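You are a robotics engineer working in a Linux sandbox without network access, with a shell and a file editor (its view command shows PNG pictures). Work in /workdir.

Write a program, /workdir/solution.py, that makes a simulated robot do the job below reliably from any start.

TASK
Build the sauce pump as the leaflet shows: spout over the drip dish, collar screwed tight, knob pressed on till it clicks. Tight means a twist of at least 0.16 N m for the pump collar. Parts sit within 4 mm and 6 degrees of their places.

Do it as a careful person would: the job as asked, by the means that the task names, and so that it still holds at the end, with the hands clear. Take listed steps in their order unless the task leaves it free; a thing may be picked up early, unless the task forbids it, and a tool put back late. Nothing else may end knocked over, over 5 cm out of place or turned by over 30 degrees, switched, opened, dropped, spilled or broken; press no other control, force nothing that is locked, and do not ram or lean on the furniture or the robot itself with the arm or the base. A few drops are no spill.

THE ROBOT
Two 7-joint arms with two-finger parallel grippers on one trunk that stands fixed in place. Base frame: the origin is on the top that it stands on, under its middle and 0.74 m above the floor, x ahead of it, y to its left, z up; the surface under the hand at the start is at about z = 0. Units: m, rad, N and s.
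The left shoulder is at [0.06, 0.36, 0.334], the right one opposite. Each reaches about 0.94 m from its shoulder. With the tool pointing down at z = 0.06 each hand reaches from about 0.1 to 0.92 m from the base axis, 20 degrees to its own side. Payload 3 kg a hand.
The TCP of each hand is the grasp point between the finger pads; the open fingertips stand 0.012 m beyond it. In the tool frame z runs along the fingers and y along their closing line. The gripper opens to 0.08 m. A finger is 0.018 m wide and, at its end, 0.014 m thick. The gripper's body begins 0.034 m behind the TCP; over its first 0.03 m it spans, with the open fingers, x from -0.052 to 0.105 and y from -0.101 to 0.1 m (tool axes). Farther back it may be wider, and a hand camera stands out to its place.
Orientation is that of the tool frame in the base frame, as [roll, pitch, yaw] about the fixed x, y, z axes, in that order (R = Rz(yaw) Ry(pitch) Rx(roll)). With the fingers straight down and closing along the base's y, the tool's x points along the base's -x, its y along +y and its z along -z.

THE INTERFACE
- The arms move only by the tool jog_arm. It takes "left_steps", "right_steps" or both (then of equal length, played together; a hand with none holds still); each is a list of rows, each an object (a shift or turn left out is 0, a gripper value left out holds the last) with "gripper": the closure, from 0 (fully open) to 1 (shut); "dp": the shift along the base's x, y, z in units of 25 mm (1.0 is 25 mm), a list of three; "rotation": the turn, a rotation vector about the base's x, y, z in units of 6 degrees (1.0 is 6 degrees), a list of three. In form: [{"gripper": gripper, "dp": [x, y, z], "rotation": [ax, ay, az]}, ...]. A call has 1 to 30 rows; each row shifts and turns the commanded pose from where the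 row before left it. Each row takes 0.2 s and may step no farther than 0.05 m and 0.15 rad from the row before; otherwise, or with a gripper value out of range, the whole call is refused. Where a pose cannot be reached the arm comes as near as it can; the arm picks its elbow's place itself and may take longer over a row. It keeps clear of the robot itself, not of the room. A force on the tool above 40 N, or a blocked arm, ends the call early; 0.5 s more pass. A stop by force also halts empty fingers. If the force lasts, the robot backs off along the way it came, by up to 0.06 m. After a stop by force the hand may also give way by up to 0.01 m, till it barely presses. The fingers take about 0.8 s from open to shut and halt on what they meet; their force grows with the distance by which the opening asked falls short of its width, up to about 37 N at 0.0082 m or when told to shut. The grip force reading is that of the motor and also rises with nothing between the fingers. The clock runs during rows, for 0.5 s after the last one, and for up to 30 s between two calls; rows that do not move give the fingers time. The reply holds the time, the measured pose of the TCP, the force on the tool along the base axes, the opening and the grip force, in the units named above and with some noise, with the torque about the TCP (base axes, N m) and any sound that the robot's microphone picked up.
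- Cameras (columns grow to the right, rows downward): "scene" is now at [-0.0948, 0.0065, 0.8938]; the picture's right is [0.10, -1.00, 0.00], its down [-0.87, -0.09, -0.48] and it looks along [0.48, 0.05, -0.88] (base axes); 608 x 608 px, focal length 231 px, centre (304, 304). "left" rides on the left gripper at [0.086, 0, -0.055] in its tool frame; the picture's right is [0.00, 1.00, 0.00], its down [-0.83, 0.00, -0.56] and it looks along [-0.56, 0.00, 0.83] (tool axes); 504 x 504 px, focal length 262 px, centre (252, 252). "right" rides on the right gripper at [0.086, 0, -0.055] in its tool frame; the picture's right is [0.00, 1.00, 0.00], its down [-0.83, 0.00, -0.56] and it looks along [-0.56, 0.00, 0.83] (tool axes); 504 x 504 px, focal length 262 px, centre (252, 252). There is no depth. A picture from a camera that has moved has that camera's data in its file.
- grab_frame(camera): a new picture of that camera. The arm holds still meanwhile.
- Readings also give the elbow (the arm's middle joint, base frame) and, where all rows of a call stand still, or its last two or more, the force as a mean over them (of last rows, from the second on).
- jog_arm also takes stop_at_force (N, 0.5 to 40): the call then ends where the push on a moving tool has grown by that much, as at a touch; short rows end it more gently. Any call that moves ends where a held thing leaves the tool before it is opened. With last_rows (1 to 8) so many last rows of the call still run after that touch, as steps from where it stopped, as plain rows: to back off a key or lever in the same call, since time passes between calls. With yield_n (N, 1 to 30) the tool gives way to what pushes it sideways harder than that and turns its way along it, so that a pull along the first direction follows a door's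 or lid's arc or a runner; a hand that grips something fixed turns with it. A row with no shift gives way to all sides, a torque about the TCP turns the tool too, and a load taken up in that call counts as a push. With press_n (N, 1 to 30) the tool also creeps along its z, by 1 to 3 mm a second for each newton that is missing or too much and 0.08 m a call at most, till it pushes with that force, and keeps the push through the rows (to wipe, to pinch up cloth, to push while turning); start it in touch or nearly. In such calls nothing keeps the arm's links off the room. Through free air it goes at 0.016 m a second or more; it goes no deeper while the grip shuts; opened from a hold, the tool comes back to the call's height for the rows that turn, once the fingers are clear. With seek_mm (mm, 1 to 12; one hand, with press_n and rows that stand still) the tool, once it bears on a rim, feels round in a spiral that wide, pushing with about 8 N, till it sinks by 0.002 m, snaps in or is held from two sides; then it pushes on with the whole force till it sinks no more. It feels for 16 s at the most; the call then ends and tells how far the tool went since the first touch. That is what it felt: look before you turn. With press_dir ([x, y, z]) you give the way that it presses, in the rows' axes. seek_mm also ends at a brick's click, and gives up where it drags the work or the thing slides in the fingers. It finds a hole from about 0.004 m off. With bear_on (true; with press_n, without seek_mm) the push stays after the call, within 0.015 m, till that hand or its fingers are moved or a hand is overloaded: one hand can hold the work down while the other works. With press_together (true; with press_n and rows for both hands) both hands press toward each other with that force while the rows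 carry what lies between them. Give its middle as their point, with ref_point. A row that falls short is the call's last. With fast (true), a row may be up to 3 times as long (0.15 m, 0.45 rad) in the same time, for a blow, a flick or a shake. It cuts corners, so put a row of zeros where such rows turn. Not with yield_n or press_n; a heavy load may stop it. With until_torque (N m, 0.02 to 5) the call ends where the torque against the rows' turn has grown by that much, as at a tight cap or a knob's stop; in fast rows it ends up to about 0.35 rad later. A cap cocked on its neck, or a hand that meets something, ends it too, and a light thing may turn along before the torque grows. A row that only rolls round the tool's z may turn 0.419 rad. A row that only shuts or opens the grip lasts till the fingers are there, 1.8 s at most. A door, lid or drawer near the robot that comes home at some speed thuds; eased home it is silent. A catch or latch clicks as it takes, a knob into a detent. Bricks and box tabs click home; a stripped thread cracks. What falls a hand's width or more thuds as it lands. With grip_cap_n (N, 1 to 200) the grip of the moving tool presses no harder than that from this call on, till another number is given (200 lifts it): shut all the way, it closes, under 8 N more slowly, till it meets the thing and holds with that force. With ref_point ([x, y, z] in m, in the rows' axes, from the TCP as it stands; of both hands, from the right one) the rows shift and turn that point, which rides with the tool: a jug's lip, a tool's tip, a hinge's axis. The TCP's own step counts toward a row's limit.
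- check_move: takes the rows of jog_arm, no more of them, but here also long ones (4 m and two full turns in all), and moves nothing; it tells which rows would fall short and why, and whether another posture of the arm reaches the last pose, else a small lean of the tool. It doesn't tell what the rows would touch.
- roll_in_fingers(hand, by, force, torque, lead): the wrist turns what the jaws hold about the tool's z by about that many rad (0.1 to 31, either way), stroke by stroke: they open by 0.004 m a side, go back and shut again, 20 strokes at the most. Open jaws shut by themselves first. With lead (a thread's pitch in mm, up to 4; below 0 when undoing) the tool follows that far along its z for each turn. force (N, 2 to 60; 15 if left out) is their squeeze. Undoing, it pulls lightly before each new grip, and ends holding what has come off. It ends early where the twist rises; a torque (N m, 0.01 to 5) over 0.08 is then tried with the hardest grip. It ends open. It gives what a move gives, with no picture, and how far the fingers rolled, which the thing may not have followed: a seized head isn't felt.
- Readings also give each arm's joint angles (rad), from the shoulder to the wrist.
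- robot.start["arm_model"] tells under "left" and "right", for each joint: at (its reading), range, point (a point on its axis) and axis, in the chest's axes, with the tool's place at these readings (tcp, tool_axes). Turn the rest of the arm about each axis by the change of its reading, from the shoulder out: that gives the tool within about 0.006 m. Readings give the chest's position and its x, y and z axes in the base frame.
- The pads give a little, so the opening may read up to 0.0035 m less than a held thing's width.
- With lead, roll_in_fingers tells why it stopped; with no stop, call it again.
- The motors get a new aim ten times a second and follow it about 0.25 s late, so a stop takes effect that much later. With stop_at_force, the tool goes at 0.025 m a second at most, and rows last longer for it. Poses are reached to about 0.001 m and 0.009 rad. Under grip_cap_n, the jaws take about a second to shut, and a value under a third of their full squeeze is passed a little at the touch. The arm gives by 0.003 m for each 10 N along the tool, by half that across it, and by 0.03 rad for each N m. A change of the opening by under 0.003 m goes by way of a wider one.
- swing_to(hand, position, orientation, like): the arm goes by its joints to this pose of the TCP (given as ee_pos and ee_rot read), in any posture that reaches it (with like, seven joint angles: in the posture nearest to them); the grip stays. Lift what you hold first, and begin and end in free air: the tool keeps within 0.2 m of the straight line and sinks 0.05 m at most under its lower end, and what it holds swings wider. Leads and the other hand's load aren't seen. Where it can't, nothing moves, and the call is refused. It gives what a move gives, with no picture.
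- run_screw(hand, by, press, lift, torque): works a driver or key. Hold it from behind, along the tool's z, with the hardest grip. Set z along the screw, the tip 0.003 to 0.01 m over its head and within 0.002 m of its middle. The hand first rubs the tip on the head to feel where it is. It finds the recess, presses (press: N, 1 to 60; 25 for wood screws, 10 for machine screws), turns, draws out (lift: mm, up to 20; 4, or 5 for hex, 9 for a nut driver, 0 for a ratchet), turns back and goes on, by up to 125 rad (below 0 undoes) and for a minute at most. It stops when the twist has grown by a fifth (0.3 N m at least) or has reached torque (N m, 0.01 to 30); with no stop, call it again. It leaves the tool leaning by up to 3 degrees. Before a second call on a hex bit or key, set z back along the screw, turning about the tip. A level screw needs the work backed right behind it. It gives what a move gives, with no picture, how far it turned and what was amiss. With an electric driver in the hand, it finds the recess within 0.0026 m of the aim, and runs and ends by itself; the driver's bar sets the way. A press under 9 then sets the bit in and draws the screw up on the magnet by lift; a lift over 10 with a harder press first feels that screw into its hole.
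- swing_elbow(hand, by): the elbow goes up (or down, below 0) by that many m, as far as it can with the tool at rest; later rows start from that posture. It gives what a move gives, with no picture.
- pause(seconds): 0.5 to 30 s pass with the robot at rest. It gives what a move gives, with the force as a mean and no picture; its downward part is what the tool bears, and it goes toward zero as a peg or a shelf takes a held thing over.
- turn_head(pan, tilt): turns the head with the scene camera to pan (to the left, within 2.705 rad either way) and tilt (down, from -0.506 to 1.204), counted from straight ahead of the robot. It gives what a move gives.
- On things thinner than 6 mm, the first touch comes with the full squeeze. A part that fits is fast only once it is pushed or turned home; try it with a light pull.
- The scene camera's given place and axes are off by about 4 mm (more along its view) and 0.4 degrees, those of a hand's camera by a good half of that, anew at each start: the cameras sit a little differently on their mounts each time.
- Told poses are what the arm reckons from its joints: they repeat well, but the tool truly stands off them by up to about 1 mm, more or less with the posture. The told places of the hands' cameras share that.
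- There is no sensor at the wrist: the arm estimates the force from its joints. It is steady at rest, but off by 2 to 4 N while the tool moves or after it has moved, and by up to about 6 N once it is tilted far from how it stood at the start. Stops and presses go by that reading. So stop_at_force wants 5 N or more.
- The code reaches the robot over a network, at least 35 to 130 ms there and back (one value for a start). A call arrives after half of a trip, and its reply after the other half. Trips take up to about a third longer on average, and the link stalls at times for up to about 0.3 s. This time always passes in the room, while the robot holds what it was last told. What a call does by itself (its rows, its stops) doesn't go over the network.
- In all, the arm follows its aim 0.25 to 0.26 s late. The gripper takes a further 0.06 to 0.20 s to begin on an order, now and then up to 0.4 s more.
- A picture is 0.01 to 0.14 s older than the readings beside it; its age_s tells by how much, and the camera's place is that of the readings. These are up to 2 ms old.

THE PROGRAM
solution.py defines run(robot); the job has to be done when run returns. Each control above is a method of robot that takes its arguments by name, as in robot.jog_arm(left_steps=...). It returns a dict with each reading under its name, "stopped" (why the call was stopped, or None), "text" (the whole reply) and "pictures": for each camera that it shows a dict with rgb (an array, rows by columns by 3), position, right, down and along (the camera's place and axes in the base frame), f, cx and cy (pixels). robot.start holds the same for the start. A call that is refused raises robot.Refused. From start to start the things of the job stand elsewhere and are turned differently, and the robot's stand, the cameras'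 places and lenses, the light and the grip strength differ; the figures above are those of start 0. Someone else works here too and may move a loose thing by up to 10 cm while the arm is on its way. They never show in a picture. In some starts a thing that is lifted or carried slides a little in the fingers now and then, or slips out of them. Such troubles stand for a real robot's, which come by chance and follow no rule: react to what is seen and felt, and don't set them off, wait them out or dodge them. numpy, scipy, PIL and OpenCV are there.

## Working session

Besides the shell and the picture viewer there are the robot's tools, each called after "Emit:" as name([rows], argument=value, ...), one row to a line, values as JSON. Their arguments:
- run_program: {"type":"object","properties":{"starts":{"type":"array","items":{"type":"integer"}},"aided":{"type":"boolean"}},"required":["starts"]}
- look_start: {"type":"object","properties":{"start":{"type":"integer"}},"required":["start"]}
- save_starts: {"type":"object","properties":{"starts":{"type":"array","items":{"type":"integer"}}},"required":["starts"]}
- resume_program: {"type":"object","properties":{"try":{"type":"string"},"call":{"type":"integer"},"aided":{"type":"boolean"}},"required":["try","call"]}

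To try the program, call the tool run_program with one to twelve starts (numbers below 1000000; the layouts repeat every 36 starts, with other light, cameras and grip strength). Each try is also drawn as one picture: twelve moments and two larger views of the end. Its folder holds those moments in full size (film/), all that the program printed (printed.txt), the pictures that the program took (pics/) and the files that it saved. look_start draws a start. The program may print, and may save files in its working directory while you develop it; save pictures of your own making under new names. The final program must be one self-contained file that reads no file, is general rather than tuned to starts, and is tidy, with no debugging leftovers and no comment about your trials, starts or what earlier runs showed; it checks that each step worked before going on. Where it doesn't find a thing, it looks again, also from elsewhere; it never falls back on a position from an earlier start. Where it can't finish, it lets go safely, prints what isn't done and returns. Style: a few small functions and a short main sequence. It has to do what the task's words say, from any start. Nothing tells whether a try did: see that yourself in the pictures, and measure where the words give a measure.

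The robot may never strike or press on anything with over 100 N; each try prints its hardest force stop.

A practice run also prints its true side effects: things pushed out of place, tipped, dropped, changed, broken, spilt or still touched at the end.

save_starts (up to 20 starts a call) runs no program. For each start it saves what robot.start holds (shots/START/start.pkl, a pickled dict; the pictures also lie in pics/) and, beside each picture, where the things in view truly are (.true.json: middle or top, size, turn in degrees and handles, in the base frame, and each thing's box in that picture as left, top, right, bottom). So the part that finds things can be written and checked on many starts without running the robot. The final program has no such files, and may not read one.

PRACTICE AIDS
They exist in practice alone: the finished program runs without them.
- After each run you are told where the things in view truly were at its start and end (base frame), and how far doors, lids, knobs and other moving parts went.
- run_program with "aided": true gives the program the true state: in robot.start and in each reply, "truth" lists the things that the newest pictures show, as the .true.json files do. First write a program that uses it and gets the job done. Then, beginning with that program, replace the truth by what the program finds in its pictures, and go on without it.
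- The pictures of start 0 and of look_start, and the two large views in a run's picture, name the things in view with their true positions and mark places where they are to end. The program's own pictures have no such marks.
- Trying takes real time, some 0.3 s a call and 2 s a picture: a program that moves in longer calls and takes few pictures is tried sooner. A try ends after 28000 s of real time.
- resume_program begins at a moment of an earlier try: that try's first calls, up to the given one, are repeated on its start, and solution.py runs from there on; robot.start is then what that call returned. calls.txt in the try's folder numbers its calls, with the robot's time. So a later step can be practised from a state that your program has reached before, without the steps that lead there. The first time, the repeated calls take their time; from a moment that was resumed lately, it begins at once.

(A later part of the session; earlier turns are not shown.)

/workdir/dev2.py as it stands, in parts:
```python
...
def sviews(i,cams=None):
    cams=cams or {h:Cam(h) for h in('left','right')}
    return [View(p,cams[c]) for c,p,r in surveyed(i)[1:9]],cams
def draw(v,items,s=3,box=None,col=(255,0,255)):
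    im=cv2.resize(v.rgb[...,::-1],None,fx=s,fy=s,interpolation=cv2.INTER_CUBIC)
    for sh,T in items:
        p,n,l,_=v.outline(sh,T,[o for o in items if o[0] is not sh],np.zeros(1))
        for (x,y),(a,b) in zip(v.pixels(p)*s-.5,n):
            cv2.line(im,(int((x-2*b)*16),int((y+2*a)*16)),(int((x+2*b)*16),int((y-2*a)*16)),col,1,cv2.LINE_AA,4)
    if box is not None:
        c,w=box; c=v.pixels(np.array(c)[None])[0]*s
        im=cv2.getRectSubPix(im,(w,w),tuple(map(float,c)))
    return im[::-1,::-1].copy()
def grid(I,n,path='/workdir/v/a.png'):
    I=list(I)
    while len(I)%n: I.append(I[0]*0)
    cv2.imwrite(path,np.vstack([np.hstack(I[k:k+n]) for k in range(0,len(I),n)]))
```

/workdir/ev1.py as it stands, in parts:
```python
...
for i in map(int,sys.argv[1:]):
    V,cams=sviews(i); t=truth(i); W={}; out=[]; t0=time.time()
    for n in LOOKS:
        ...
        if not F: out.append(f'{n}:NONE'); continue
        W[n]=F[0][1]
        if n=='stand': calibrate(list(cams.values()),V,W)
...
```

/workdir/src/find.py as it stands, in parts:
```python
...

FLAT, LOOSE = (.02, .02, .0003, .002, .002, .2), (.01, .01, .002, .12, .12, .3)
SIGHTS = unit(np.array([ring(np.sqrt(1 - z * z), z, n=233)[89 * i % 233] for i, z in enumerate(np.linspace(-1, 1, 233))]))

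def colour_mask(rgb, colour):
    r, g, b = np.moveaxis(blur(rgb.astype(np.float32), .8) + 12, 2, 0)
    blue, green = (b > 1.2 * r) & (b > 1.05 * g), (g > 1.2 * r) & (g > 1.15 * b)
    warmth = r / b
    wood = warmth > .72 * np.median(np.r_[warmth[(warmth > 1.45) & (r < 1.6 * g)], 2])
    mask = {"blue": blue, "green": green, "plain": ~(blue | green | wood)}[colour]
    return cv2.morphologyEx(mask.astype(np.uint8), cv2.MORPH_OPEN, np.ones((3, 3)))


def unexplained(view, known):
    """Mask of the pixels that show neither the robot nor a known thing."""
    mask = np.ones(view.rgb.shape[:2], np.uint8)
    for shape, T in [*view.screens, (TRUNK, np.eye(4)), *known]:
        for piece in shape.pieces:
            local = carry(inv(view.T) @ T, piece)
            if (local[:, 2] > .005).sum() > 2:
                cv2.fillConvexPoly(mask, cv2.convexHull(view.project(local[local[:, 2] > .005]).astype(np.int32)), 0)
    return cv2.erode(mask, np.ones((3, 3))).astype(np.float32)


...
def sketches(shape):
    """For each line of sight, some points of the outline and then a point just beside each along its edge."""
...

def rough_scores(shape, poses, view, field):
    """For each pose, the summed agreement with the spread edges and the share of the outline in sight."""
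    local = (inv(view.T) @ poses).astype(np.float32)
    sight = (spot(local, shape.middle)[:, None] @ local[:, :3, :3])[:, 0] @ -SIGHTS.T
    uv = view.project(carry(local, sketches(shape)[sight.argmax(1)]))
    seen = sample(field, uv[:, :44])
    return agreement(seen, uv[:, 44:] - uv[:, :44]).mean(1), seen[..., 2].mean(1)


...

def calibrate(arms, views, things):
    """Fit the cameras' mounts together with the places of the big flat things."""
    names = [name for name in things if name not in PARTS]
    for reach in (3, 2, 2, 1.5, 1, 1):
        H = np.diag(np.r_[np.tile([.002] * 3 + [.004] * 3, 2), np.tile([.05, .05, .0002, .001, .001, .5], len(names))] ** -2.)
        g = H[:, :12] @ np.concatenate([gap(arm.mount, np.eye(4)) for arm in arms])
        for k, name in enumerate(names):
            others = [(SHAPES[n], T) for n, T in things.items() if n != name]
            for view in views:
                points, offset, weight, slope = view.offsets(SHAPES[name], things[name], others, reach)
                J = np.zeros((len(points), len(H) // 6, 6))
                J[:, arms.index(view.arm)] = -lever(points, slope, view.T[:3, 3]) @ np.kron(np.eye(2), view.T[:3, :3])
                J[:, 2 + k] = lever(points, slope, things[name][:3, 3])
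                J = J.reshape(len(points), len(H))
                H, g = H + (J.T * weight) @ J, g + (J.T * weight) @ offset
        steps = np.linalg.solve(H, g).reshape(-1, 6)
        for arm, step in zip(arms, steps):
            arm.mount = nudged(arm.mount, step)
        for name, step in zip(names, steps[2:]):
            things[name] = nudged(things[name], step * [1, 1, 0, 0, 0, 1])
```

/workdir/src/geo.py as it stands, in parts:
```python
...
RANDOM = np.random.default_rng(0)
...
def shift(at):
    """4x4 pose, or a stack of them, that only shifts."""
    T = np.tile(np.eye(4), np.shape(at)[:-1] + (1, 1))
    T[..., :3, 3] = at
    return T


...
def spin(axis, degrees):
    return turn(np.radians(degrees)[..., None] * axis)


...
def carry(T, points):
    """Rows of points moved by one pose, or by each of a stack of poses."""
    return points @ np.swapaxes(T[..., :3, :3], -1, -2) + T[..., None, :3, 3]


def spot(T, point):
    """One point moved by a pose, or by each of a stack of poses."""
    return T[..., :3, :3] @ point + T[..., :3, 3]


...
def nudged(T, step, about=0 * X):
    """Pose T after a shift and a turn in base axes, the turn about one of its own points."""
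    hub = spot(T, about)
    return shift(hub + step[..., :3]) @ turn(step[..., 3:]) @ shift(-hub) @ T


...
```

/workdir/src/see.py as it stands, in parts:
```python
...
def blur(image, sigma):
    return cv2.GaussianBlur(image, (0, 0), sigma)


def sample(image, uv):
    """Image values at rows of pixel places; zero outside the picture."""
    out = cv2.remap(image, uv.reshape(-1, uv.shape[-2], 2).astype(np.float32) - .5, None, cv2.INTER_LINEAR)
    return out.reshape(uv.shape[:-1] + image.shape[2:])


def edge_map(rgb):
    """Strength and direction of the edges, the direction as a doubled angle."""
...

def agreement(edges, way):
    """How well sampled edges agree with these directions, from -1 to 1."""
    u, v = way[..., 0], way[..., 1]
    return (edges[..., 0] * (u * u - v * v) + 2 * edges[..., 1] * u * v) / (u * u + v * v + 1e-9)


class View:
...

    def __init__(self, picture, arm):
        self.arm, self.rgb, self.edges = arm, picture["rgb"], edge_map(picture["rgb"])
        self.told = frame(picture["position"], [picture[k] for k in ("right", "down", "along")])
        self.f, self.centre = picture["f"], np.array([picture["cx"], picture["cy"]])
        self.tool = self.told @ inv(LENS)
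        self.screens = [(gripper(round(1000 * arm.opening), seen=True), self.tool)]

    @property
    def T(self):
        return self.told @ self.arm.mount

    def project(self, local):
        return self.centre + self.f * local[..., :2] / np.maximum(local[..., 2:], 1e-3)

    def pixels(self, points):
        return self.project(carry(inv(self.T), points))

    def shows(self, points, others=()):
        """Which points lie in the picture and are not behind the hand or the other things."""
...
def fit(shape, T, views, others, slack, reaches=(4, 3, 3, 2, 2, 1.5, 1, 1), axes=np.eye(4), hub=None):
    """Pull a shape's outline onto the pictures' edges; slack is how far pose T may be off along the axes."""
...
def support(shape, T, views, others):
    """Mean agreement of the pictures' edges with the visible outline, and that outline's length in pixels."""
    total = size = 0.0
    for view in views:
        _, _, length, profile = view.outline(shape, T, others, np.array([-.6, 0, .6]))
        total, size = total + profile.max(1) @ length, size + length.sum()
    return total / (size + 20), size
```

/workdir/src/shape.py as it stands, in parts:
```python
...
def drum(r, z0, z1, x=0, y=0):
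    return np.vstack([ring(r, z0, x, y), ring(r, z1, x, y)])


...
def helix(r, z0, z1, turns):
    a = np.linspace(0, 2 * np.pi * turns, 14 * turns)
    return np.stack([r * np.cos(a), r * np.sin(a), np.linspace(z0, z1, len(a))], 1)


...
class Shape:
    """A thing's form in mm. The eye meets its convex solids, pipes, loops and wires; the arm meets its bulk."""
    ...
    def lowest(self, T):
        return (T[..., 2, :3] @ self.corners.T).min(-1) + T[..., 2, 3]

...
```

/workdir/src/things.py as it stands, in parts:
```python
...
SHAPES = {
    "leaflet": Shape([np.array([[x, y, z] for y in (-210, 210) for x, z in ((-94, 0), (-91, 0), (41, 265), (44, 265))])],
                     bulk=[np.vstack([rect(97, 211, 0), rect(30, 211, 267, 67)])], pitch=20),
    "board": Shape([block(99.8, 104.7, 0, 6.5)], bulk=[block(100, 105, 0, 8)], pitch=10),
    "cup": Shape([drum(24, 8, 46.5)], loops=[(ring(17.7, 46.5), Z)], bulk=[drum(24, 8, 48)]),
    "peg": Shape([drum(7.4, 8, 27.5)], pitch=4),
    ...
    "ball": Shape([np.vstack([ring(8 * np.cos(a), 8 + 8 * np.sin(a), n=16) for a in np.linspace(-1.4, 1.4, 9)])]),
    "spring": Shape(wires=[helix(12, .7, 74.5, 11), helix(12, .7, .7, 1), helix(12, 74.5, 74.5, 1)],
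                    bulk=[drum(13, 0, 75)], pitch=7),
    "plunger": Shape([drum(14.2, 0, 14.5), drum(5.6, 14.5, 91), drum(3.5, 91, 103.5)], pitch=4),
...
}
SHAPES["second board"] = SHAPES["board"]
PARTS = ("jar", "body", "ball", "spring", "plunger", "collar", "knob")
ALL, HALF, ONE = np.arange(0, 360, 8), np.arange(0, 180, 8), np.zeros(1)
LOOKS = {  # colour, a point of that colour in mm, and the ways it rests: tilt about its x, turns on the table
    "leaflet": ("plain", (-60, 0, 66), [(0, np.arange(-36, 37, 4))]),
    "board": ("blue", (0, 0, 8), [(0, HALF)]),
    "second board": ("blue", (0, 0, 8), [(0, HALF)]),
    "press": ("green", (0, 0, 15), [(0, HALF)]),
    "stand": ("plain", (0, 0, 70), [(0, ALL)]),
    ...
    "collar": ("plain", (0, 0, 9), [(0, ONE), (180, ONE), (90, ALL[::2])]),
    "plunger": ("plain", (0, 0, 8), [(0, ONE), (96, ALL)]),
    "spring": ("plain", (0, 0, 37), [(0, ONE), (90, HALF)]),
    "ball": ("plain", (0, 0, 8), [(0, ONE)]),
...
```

View /workdir/v/a.png

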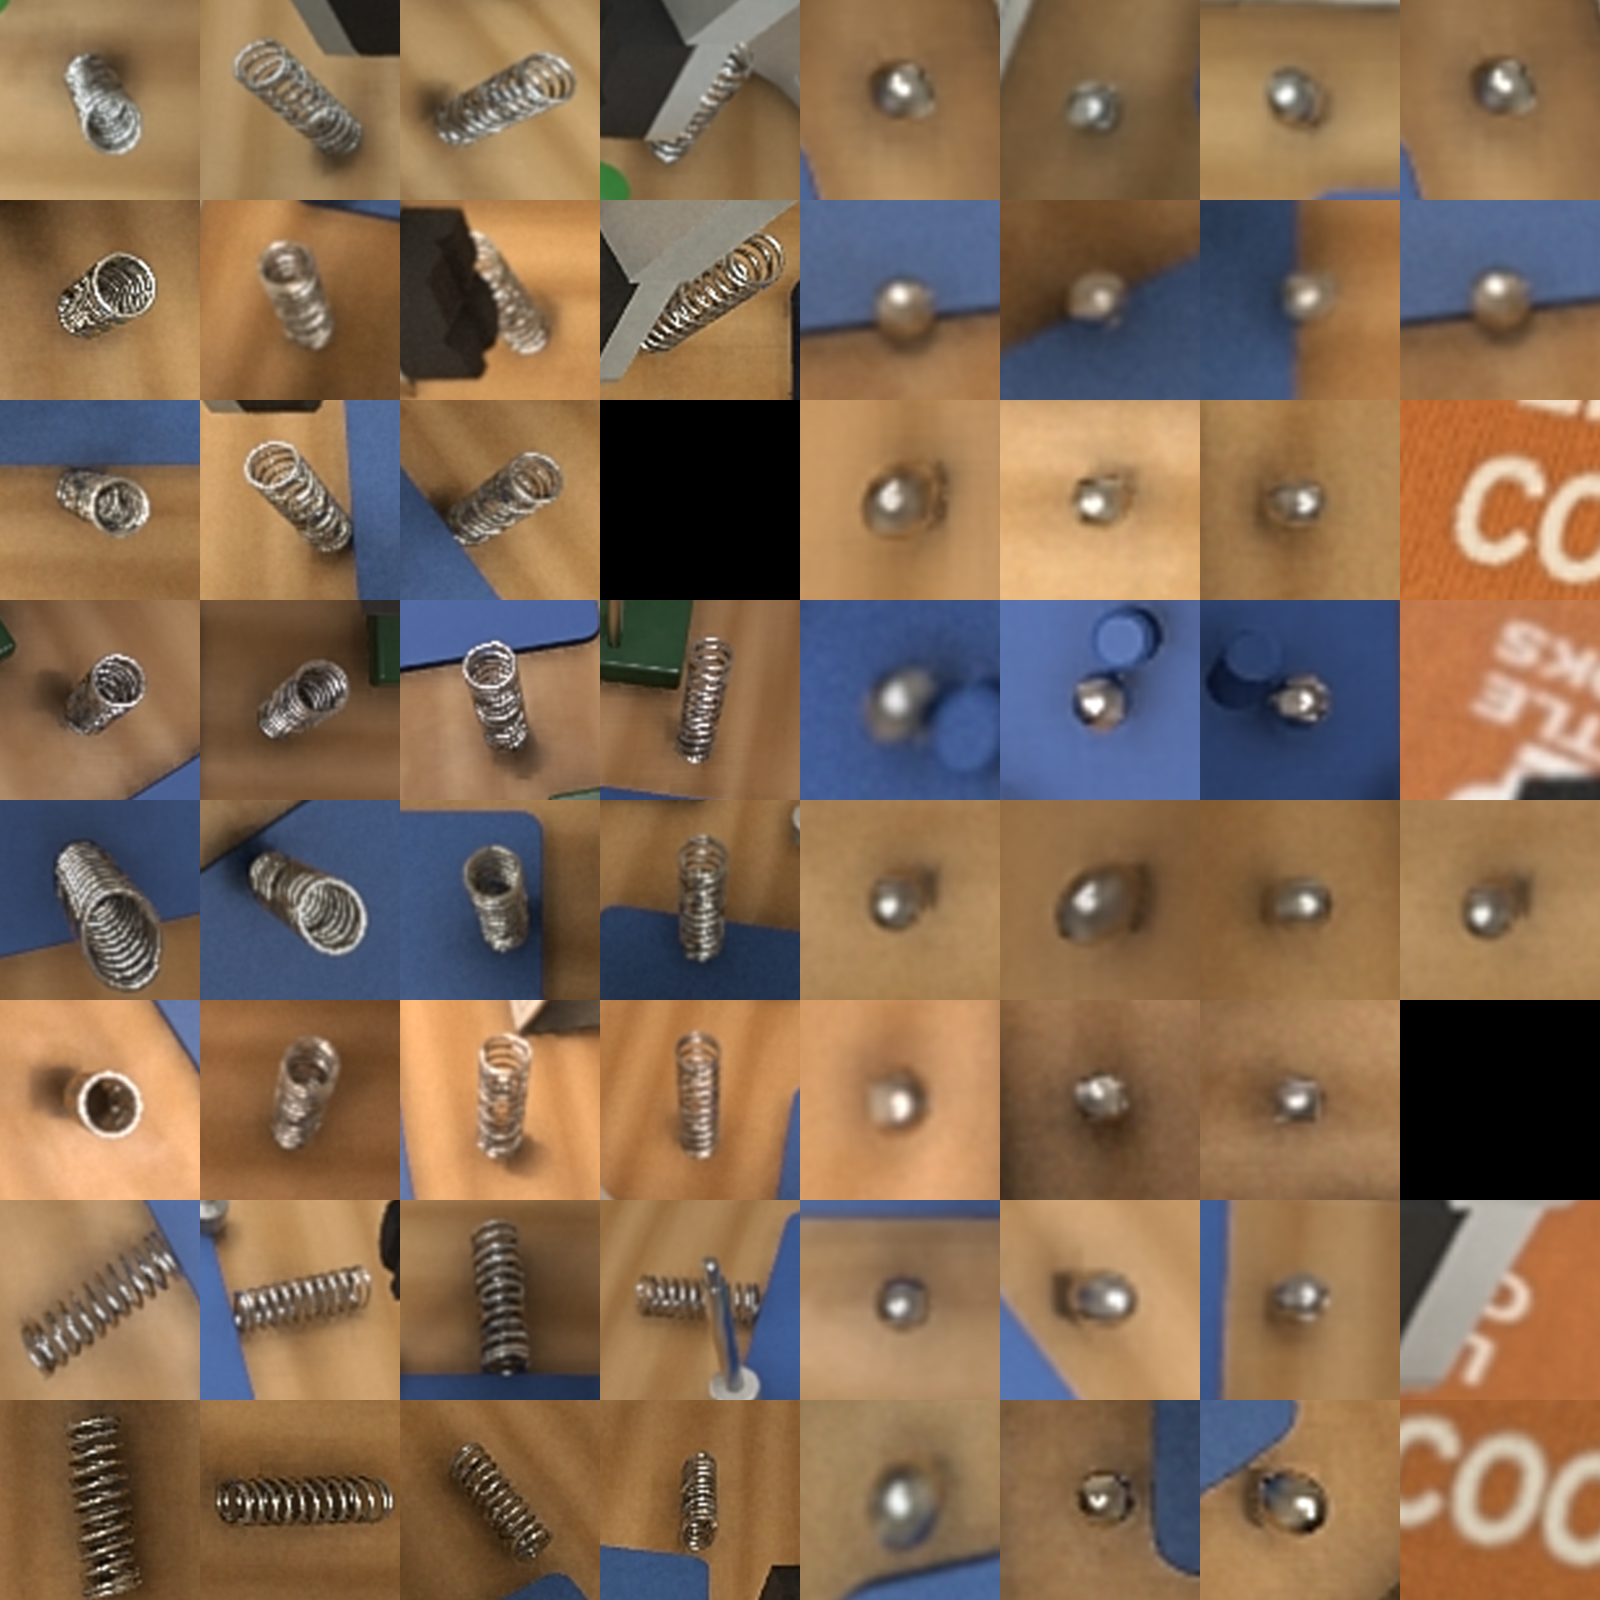

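```bash
cd /workdir && python3 - <<'E'
s=open('/workdir/src/see.py').read()
s=s.replace('''def agreement(''','''def colour_mask(rgb, colour):
    """Pixels that are blue, green or plain (steel, white, black); print on orange cloth doesn't count."""
    r, g, b = np.moveaxis(blur(rgb.astype(np.float32), .8) + 12, 2, 0)
    blue, green = (b > 1.2 * r) & (b > 1.05 * g), (g > 1.2 * r) & (g > 1.15 * b)
    wood = (r > 1.45 * b) & (r < 1.6 * g)
    warmth, redness = (np.median(np.append(ratio[wood], usual)) for ratio, usual in ((r / b, 2), (r / g, 1.3)))
    cloth = morph(morph(r > 1.25 * redness * g, cv2.MORPH_OPEN, 5), cv2.MORPH_CLOSE, 25) > 0
    mask = {"blue": blue, "green": green, "plain": ~(blue | green | cloth | (r > .74 * warmth * b))}[colour]
    return morph(morph(mask, cv2.MORPH_OPEN, 3), cv2.MORPH_CLOSE, 9)


def agreement(''').replace('''def sample(''','''def morph(mask, operation, size):
    return cv2.morphologyEx(mask.astype(np.uint8), operation, cv2.getStructuringElement(cv2.MORPH_ELLIPSE, (size, size)))


def sample(''').replace('''    @property
    def T(self):''','''    @lru_cache(40)
    def stencil(self, colour):
        """The same view, showing only what has this colour."""
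        view = copy(self)
        view.rgb = np.dstack([blur(200. * colour_mask(self.rgb, colour), 1.2)] * 3)
        view.edges = edge_map(view.rgb + 200)
        return view

    @property
    def T(self):''')
open('/workdir/src/see.py','w').write(s)
s=open('/workdir/src/geo.py').read()
open('/workdir/src/geo.py','w').write("from copy import copy\n"+s)
s=open('/workdir/src/things.py').read()
s=s.replace('''Shape(wires=[helix(12, .7, 74.5, 11), helix(12, .7, .7, 1), helix(12, 74.5, 74.5, 1)],
                    bulk=[drum(13, 0, 75)], pitch=7),''','''Shape([drum(12.8, 0, 75)], pitch=4),''')
s=s.replace('SHAPES["second board"]','COIL = Shape(wires=[helix(12, .7, 74.5, 11), helix(12, .7, .7, 1), helix(12, 74.5, 74.5, 1)], bulk=[drum(13, 0, 75)])\nSHAPES["second board"]')
s=s.replace('[(0, ONE), (96, ALL)]','[(0, ONE), (96, ALL), (25, ALL[::3]), (55, ALL[::2])]').replace('[(0, ONE), (90, HALF)]','[(0, ONE), (90, HALF), (25, ALL[::3]), (55, ALL[::2])]')
open('/workdir/src/things.py','w').write(s)
s=open('/workdir/src/find.py').read()
a=s.index('def colour_mask'); b=s.index('def unexplained')
s=s[:a]+s[b:]
a=s.index('def rough_scores'); b=s.index('def calibrate')
s=s[:a]+'''def rough_scores(shape, poses, views, fields):
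    """For each pose, how well its outline agrees with the spread edges in all views that show it."""
    total, seen = np.zeros((2, len(poses)))
    for view, field in zip(views, fields):
        inside = np.flatnonzero((np.abs(view.pixels(spot(poses, shape.middle)) / view.centre - 1) < 1 + shape.radius).all(1))
        for part in (inside[i:i + 2000] for i in range(0, len(inside), 2000)):
            local = (inv(view.T) @ poses[part]).astype(np.float32)
            sight = (spot(local, shape.middle)[:, None] @ local[:, :3, :3])[:, 0] @ -SIGHTS.T
            uv = view.project(carry(local, sketches(shape)[sight.argmax(1)]))
            found = sample(field, uv[:, :44])
            total[part] += agreement(found, uv[:, 44:] - uv[:, :44]).mean(1)
            seen[part] += found[..., 2].mean(1)
    return total / (seen + .8)


def spread_edges(views, mask, step):
    """Mean edge field of some versions of one view, spread by about a step, with the mask as third layer."""
    fields = [blur(view.edges * mask[..., None], 430 * step) for view in views]
    return np.dstack([np.mean([f / (norm(f, axis=2, keepdims=True) + .0012 / step) for f in fields], 0), mask])


def floor_height(things, places):
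    """Height of the table or board under each place."""
    places = places * [1, 1, 0] + .004 * Z
    on = [SHAPES[n].distance(carry(inv(T), places)) < 0 for n, T in things.items() if "board" in n]
    return .008 * np.any([np.zeros(len(places), bool)] + on, 0)


def resting_poses(name, attitudes, stencils, masks, things, step):
    """Poses all over the table, in these attitudes, at which most views show the thing's colour."""
    shape, (_, core, _) = SHAPES[name], LOOKS[name]
    table = np.mgrid[-.06:.7:step, -.66:.7:step, 0:1].T
    if name not in FIXTURES:
        table[..., 2] = floor_height(things, table.reshape(-1, 3)).reshape(table.shape[:-1])
    poses, apart = [], [cv2.distanceTransform(np.uint8(s.rgb[..., 0] < 100), cv2.DIST_L2, 3) for s in stencils]
    for attitude, turns in attitudes:
        attitude = attitude @ shift(-np.divide(core, 1000))
        places, votes = table - Z * shape.lowest(attitude), 0
        for view, mask, distance in zip(stencils, masks, apart):
            uv = view.pixels(places)
            votes += (sample(mask, uv) > .9) * np.where(sample(distance, uv) < 1 + 160 * shape.radius, 1, -1)
        poses.append((shift(places[votes > 0])[:, None] @ spin(Z, turns) @ attitude).reshape(-1, 4, 4))
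    return np.concatenate(poses)


def guesses(name, attitudes, views, things, step):
    """The likeliest few poses of a thing, at first resting flat and then shaken about."""
    shape, stencils = SHAPES[name], [view.stencil(LOOKS[name][0]) for view in views]
    known = [(SHAPES[n], T) for n, T in things.items() if name in FIXTURES or n not in BENEATH]
    masks = [unexplained(view, known) for view in views]
    fields = [spread_edges([s] if name == "spring" else [s, v], m, step) for s, v, m in zip(stencils, views, masks)]
    poses = resting_poses(name, attitudes, stencils, masks, things, step)
    score, marks, best = rough_scores(shape, poses, views, fields), carry(poses, shape.middle + np.diag(shape.half)), []
    while len(best) < 14 and (score > .05).any():
        best.append(score.argmax())
        score[norm(marks - marks[best[-1]], axis=2).max(1) < 3 * step] = 0
    poses, free = poses[best], name in PARTS
    for size in (1, 1, .6, .4, .3) if best else ():
        steps = RANDOM.normal(0, size, (80, len(poses), 6)) * [step, step, .003 * free, .12 * free, .12 * free, .08]
        tried = np.concatenate([poses[None], nudged(poses, steps, shape.middle)])
        score = rough_scores(shape, tried.reshape(-1, 4, 4), views, fields).reshape(tried.shape[:2])
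        score -= 20 * np.maximum(np.abs(shape.lowest(tried) - .004) - .005, 0) * free
        poses = tried[score.argmax(0), range(len(poses))][np.argsort(-score.max(0))]
    return poses[:6]


def settle(name, T, views, things, reaches=(4, 3, 3, 2, 2, 1.5, 1, 1)):
    """A thing's best fit near pose T, with a score for its edges and its colour."""
    shape, others = SHAPES[name], [(SHAPES[n], P) for n, P in things.items() if n != name]
    views = [view for view in views if view.shows(carry(T, shape.corners)).any()]
    stencils = [view.stencil(LOOKS[name][0]) for view in views]
    views = stencils if name == "spring" else views
    T = fit(shape, T, views, others, LOOSE if name in PARTS else FLAT, reaches)
    flesh = carry(T, np.vstack([p.mean(0) + s * (p - p.mean(0)) for p in shape.pieces[:2] for s in (.3, .7)]))
    coloured = [sample(s.rgb[..., 0], s.pixels(flesh))[s.shows(flesh, others)] / 200 for s in stencils]
    return support(shape, T, views, others)[0] * np.concatenate([[.5], *coloured]).mean() ** .5, T


def search(name, views, things, attitudes):
    step = np.clip(SHAPES[name].radius / 13, .004, .016)
    found = [settle(name, T, views, things, np.geomspace(2 + 300 * step, 1, 7)) for T in guesses(name, attitudes, views, things, step)]
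    return sorted(found, key=lambda f: -f[0])


'''+s[b:]
s=s.replace("(.01, .01, .002, .12, .12, .3)","(.01, .01, .003, .1, .1, .3)").replace("names = [name for name in things if name not in PARTS]","names = [name for name in FIXTURES if name in things]")
open('/workdir/src/find.py','w').write(s)
s=open('/workdir/src/things.py').read()
s=s.replace('ALL, HALF','FIXTURES = ("leaflet", "board", "second board", "press", "stand")\nBENEATH = ("board", "second board", "cup", "peg")\nALL, HALF')
open('/workdir/src/things.py','w').write(s)
E
cat > evall.sh <<'E'
(python3 ev1.py $(seq 0 2 35) > ev_a.txt 2>&1 &) ; python3 ev1.py $(seq 1 2 35) > ev_b.txt 2>&1; while pgrep -f ev1.py >/dev/null; do sleep 2; done
cat ev_a.txt ev_b.txt | sort -n | python3 -c "
import sys,re,collections,numpy as np
D=collections.defaultdict(list);T=[]
for l in sys.stdin:
    if not l[0].isdigit(): print(l);continue
    T.append(int(l.split()[1]))
    bad=' '.join(m.group(0) for m in re.finditer(r'\w+ -?\.\d+/\.\d+ -?\d+!!|\w+:NONE',l))
    if bad: print(l.split()[0],bad)
    for m in re.finditer(r'(\w+) (\.\d+)/(\.\d+) (-?\d+)(!!)?',l):
        if not m.group(5): D[m.group(1)].append((float(m.group(2)),float(m.group(3)),int(m.group(4))))
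for k,v in D.items(): v=np.array(v); print(k,'true',np.sort(v[:,0])[:4],np.median(v[:,0]),'false',np.sort(v[:,1])[-4:],'margin',np.sort(v[:,0]-v[:,1])[:3].round(2),'err',v[:,2].mean().round(1))
print(np.mean(T))"
E
python3 ev1.py 3 9
```

```text
3 32 let .68/.12 4 1.6s bod .53/.00 4 1.6s sed .52/.00 0 1.0s prs .47/.00 2 1.0s std .65/.47 2 2.9s jar .75/.33 1 4.3s cup .85/.20 0 .7s boy .60/.53 0 7.0s knb .78/.00 2 .8s cor .90/.69 1 1.3s plr .57/.42 1 5.9s spg .57/.52 1 3.1s bal .37/.37 568!! .5s peg .58/.27 0 .4s
9 29 let .78/.39 1 1.2s bod .73/.52 1 1.2s sed .52/.00 2 .9s prs .68/.00 1 .8s std .70/.49 2 2.9s jar .78/.25 1 3.6s cup .80/.07 1 .6s boy .68/.59 1 5.5s knb .75/.00 2 .5s cor .88/.42 2 1.3s plr .64/.28 2 6.0s spg .62/.50 4 3.4s bal .34/.32 3 .4s peg .56/.26 1 .4s
```

```bash
cd /workdir && sed -i 's/    pickle.dump((W,{h:c.mount for h,c in cams.items()}),open(f.fits\/{i}.pkl.,.wb.))/    pickle.dump((W,{h:c.mount for h,c in cams.items()}),open(f"fits\/{i}.pkl","wb")); pickle.dump(FF,open(f"fits\/c{i}.pkl","wb"))/; s/W={}; out=\[\]/W={}; FF={}; out=[]/; s/        W\[n\]=F\[0\]\[1\]/        W[n]=F[0][1]; FF[n]=F/' ev1.py && timeout 575 bash evall.sh
```

```text
0 spg .62/.53 306!!
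1 bal .40/.39 105!!
3 spg .65/.57 183!!
4 spg .63/.58 352!! bal .27/.27 381!!
5 spg .54/.47 153!! bal .36/.31 379!!
6 bal .38/.38 336!!
7 bal .32/.28 106!!
8 spg .51/.45 229!! bal .33/.32 4!!
10 spg .50/.50 809!!
11 sed .45/.00 5!!
12 spg .59/.54 756!! bal .34/.29 238!!
13 spg .54/.45 131!!
14 bal .33/.27 65!!
15 let .72/.08 8!! bal .36/.36 5!!
16 bal .40/.33 413!!
17 spg .57/.56 340!!
18 cup .17/.08 4!! plr .54/.00 7!!
20 cup .19/.19 32!! spg .54/.48 343!! bal .36/.35 804!!
21 spg .63/.53 296!! bal .37/.31 983!!
22 cup .15/.12 25!! bal .37/.33 324!!
23 spg .63/.55 546!!
24 spg .58/.48 221!! bal .34/.33 152!!
25 cup .18/.15 4!! spg .51/.48 430!!
26 spg .56/.52 490!! bal .43/.36 240!!
28 spg .50/.46 439!! bal .40/.38 280!!
29 spg .57/.57 387!!
30 spg .60/.00 200!!
32 spg .46/.17 412!!
33 prs .45/.00 4!!
34 knb .47/.00 8!! spg .62/.28 378!! bal .42/.41 357!!
35 spg .55/.51 5!! bal .37/.28 988!!
let true [0.64 0.68 0.71 0.71] 0.81 false [0.49 0.53 0.53 0.61] margin [0.14 0.25 0.28] err 2.0
bod true [0.53 0.56 0.61 0.64] 0.71 false [0.   0.52 0.59 0.64] margin [0.02 0.06 0.21] err 1.4
sed true [0.42 0.42 0.43 0.43] 0.48 false [0.   0.   0.   0.17] margin [0.28 0.42 0.42] err 1.4
prs true [0.38 0.47 0.48 0.49] 0.67 false [0. 0. 0. 0.] margin [0.38 0.47 0.48] err 1.7
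std true [0.54 0.59 0.59 0.61] 0.72 false [0.55 0.56 0.57 0.58] margin [0.1  0.16 0.18] err 1.4
jar true [0.67 0.71 0.74 0.74] 0.78 false [0.53 0.57 0.57 0.68] margin [0.12 0.2  0.22] err 1.6
cup true [0.18 0.2  0.2  0.22] 0.8 false [0.23 0.25 0.26 0.27] margin [0.05 0.05 0.06] err 0.5
boy true [0.59 0.6  0.6  0.61] 0.665 false [0.65 0.66 0.66 0.68] margin [0.04 0.05 0.05] err 1.8
knb true [0.64 0.66 0.72 0.73] 0.79 false [0. 0. 0. 0.] margin [0.64 0.66 0.72] err 1.5
cor true [0.8  0.83 0.83 0.83] 0.88 false [0.75 0.76 0.79 0.84] margin [0.01 0.11 0.12] err 1.3
plr true [0.44 0.45 0.46 0.47] 0.57 false [0.38 0.42 0.43 0.47] margin [0.07 0.07 0.15] err 1.2
bal true [0.32 0.32 0.32 0.32] 0.35 false [0.33 0.37 0.37 0.4 ] margin [0.   0.01 0.02] err 1.9
peg true [0.53 0.53 0.54 0.55] 0.6 false [0.34 0.34 0.35 0.35] margin [0.22 0.23 0.24] err 0.4
spg true [0.51 0.54 0.54 0.57] 0.63 false [0.58 0.58 0.58 0.59] margin [0.   0.04 0.06] err 1.9
28.083333333333332
```

```bash
cd /workdir && cat > show.py <<'E'
exec(open('dev2.py').read())
I=[]
for a in sys.argv[1:]:
    i,n,*k=a.split(':'); i=int(i); k=int(k[0]) if k else 0
    W,M=pickle.load(open(f'fits/{i}.pkl','rb')); V,cams=sviews(i); s,T=pickle.load(open(f'fits/c{i}.pkl','rb'))[n][k]
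    for h in M: cams[h].mount=M[h]
    oth=[(SHAPES[m],P) for m,P in W.items() if m!=n]; c=spot(T,SHAPES[n].middle)
    vs=sorted([v for v in V if v.shows(c[None],oth)[0]],key=lambda v:norm(v.T[:3,3]-c)); print(a,round(s,2),c.round(3),len(vs))
    z=min(4,.11/SHAPES[n].radius)
    for v in (vs+vs+[V[0]]*2)[:2]: I.append(draw(v,[(SHAPES[n],T)],z,(c,200)))
    I.append(draw((vs+V)[0].stencil(LOOKS[n][0]),[],z,(c,200)).astype(np.uint8))
grid(I,9)
E
python3 show.py 0:spring 3:spring 4:spring 10:spring 17:spring 30:spring 32:spring 34:spring 26:spring 1:ball 4:ball 6:ball 7:ball 14:ball 16:ball 21:ball 26:ball 34:ball
```

```text
0:spring 0.62 [0.51  0.306 0.019] 1Traceback (most recent call last):
  File "/workdir/show.py", line 11, in <module>
    I.append(draw((vs+V)[0].stencil(LOOKS[n][0]),[],z,(c,200)).astype(np.uint8))
             ~~~~^^^^^^^^^^^^^^^^^^^^^^^^^^^^^^^^^^^^^^^^^^^^^
  File "<string>", line 27, in draw
cv2.error: OpenCV(4.12.0) /io/opencv/modules/imgproc/src/samplers.cpp:420: error: (-210:Unsupported format or combination of formats) Unsupported combination of input and output formats in function 'getRectSubPix'
```

View /workdir/v/a.png

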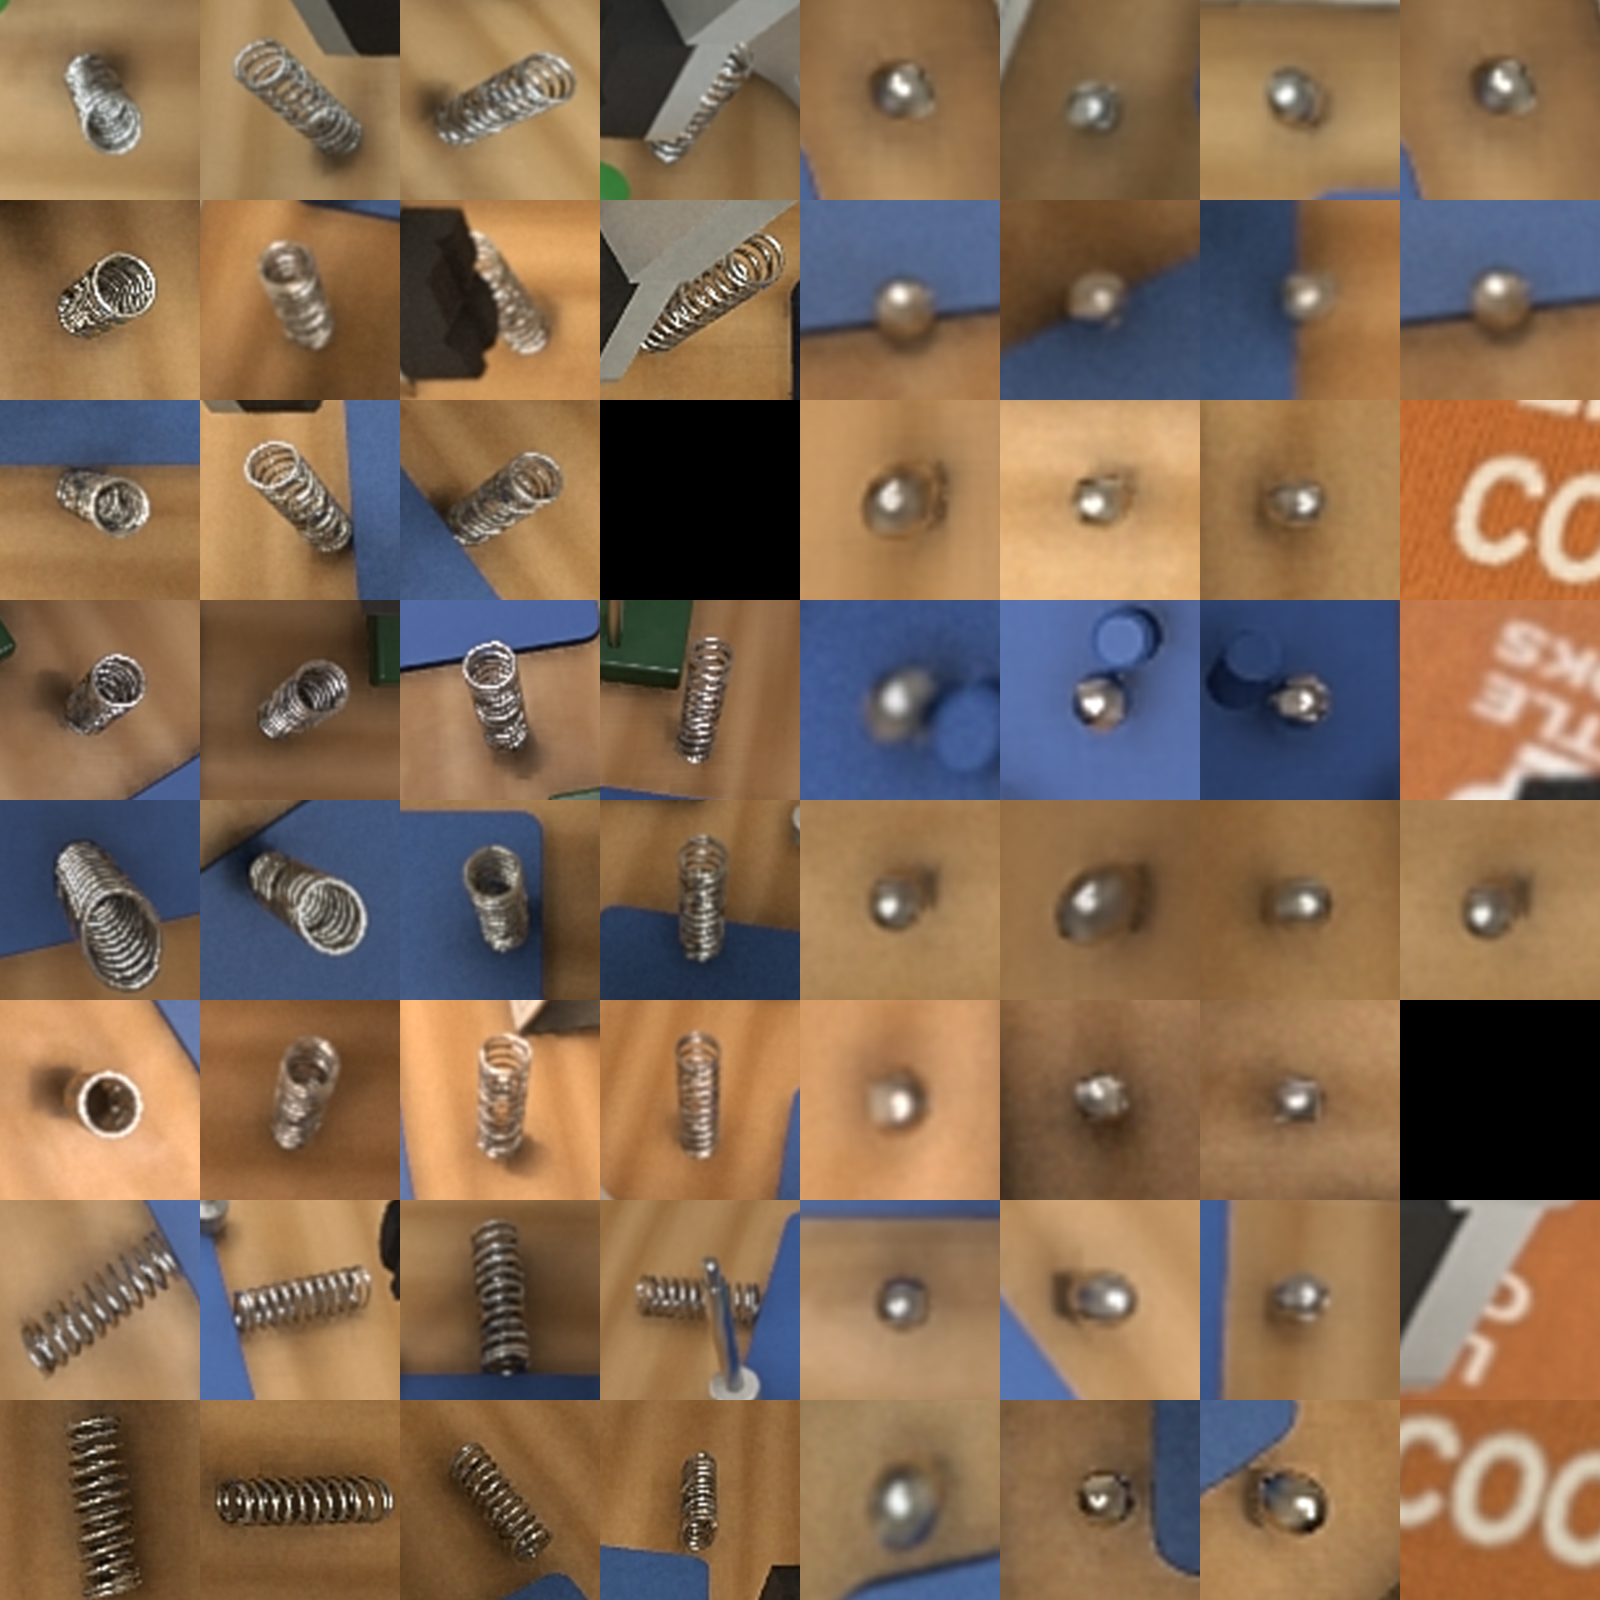

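```bash
cd /workdir && sed -i 's/im=cv2.resize(v.rgb\[...,::-1\],None/im=cv2.resize(v.rgb[...,::-1].astype(np.uint8),None/' dev2.py && sed -i 's/np.dstack(\[blur(200. \* colour_mask(self.rgb, colour), 1.2)\] \* 3)/np.dstack([blur(np.float32(200) * colour_mask(self.rgb, colour), 1.2)] * 3)/' src/see.py && sed -i 's/,200)/,150)/g; s/min(4,.11/min(3,.08/; s/grid(I,9)/grid(I,9)/' show.py && rm v/a.png && python3 show.py 0:spring 3:spring 4:spring 10:spring 17:spring 30:spring 32:spring 34:spring 26:spring 1:ball 4:ball 6:ball 7:ball 14:ball 16:ball 21:ball 26:ball 34:ball | tr '\n' ';'
```

```text
0:spring 0.62 [0.51  0.306 0.019] 1;3:spring 0.65 [ 0.53 -0.19  0.02] 0;4:spring 0.63 [ 0.534 -0.122  0.017] 1;10:spring 0.5 [0.684 0.389 0.016] 2;17:spring 0.57 [ 0.53  -0.066  0.012] 1;30:spring 0.6 [ 0.533 -0.166  0.019] 1;32:spring 0.46 [ 0.52  -0.142  0.01 ] 2;34:spring 0.62 [ 0.523 -0.167  0.015] 1;26:spring 0.56 [0.458 0.265 0.015] 1;1:ball 0.4 [ 0.492 -0.163  0.009] 6;4:ball 0.27 [ 0.209 -0.254  0.012] 3;6:ball 0.38 [0.512 0.168 0.009] 5;7:ball 0.32 [ 0.492 -0.082  0.011] 4;14:ball 0.33 [ 0.523 -0.093  0.01 ] 4;16:ball 0.4 [ 0.475 -0.155  0.009] 6;21:ball 0.37 [0.422 0.569 0.012] 2;26:ball 0.43 [ 0.419 -0.141  0.007] 0;34:ball 0.42 [0.498 0.237 0.008] 0;
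```

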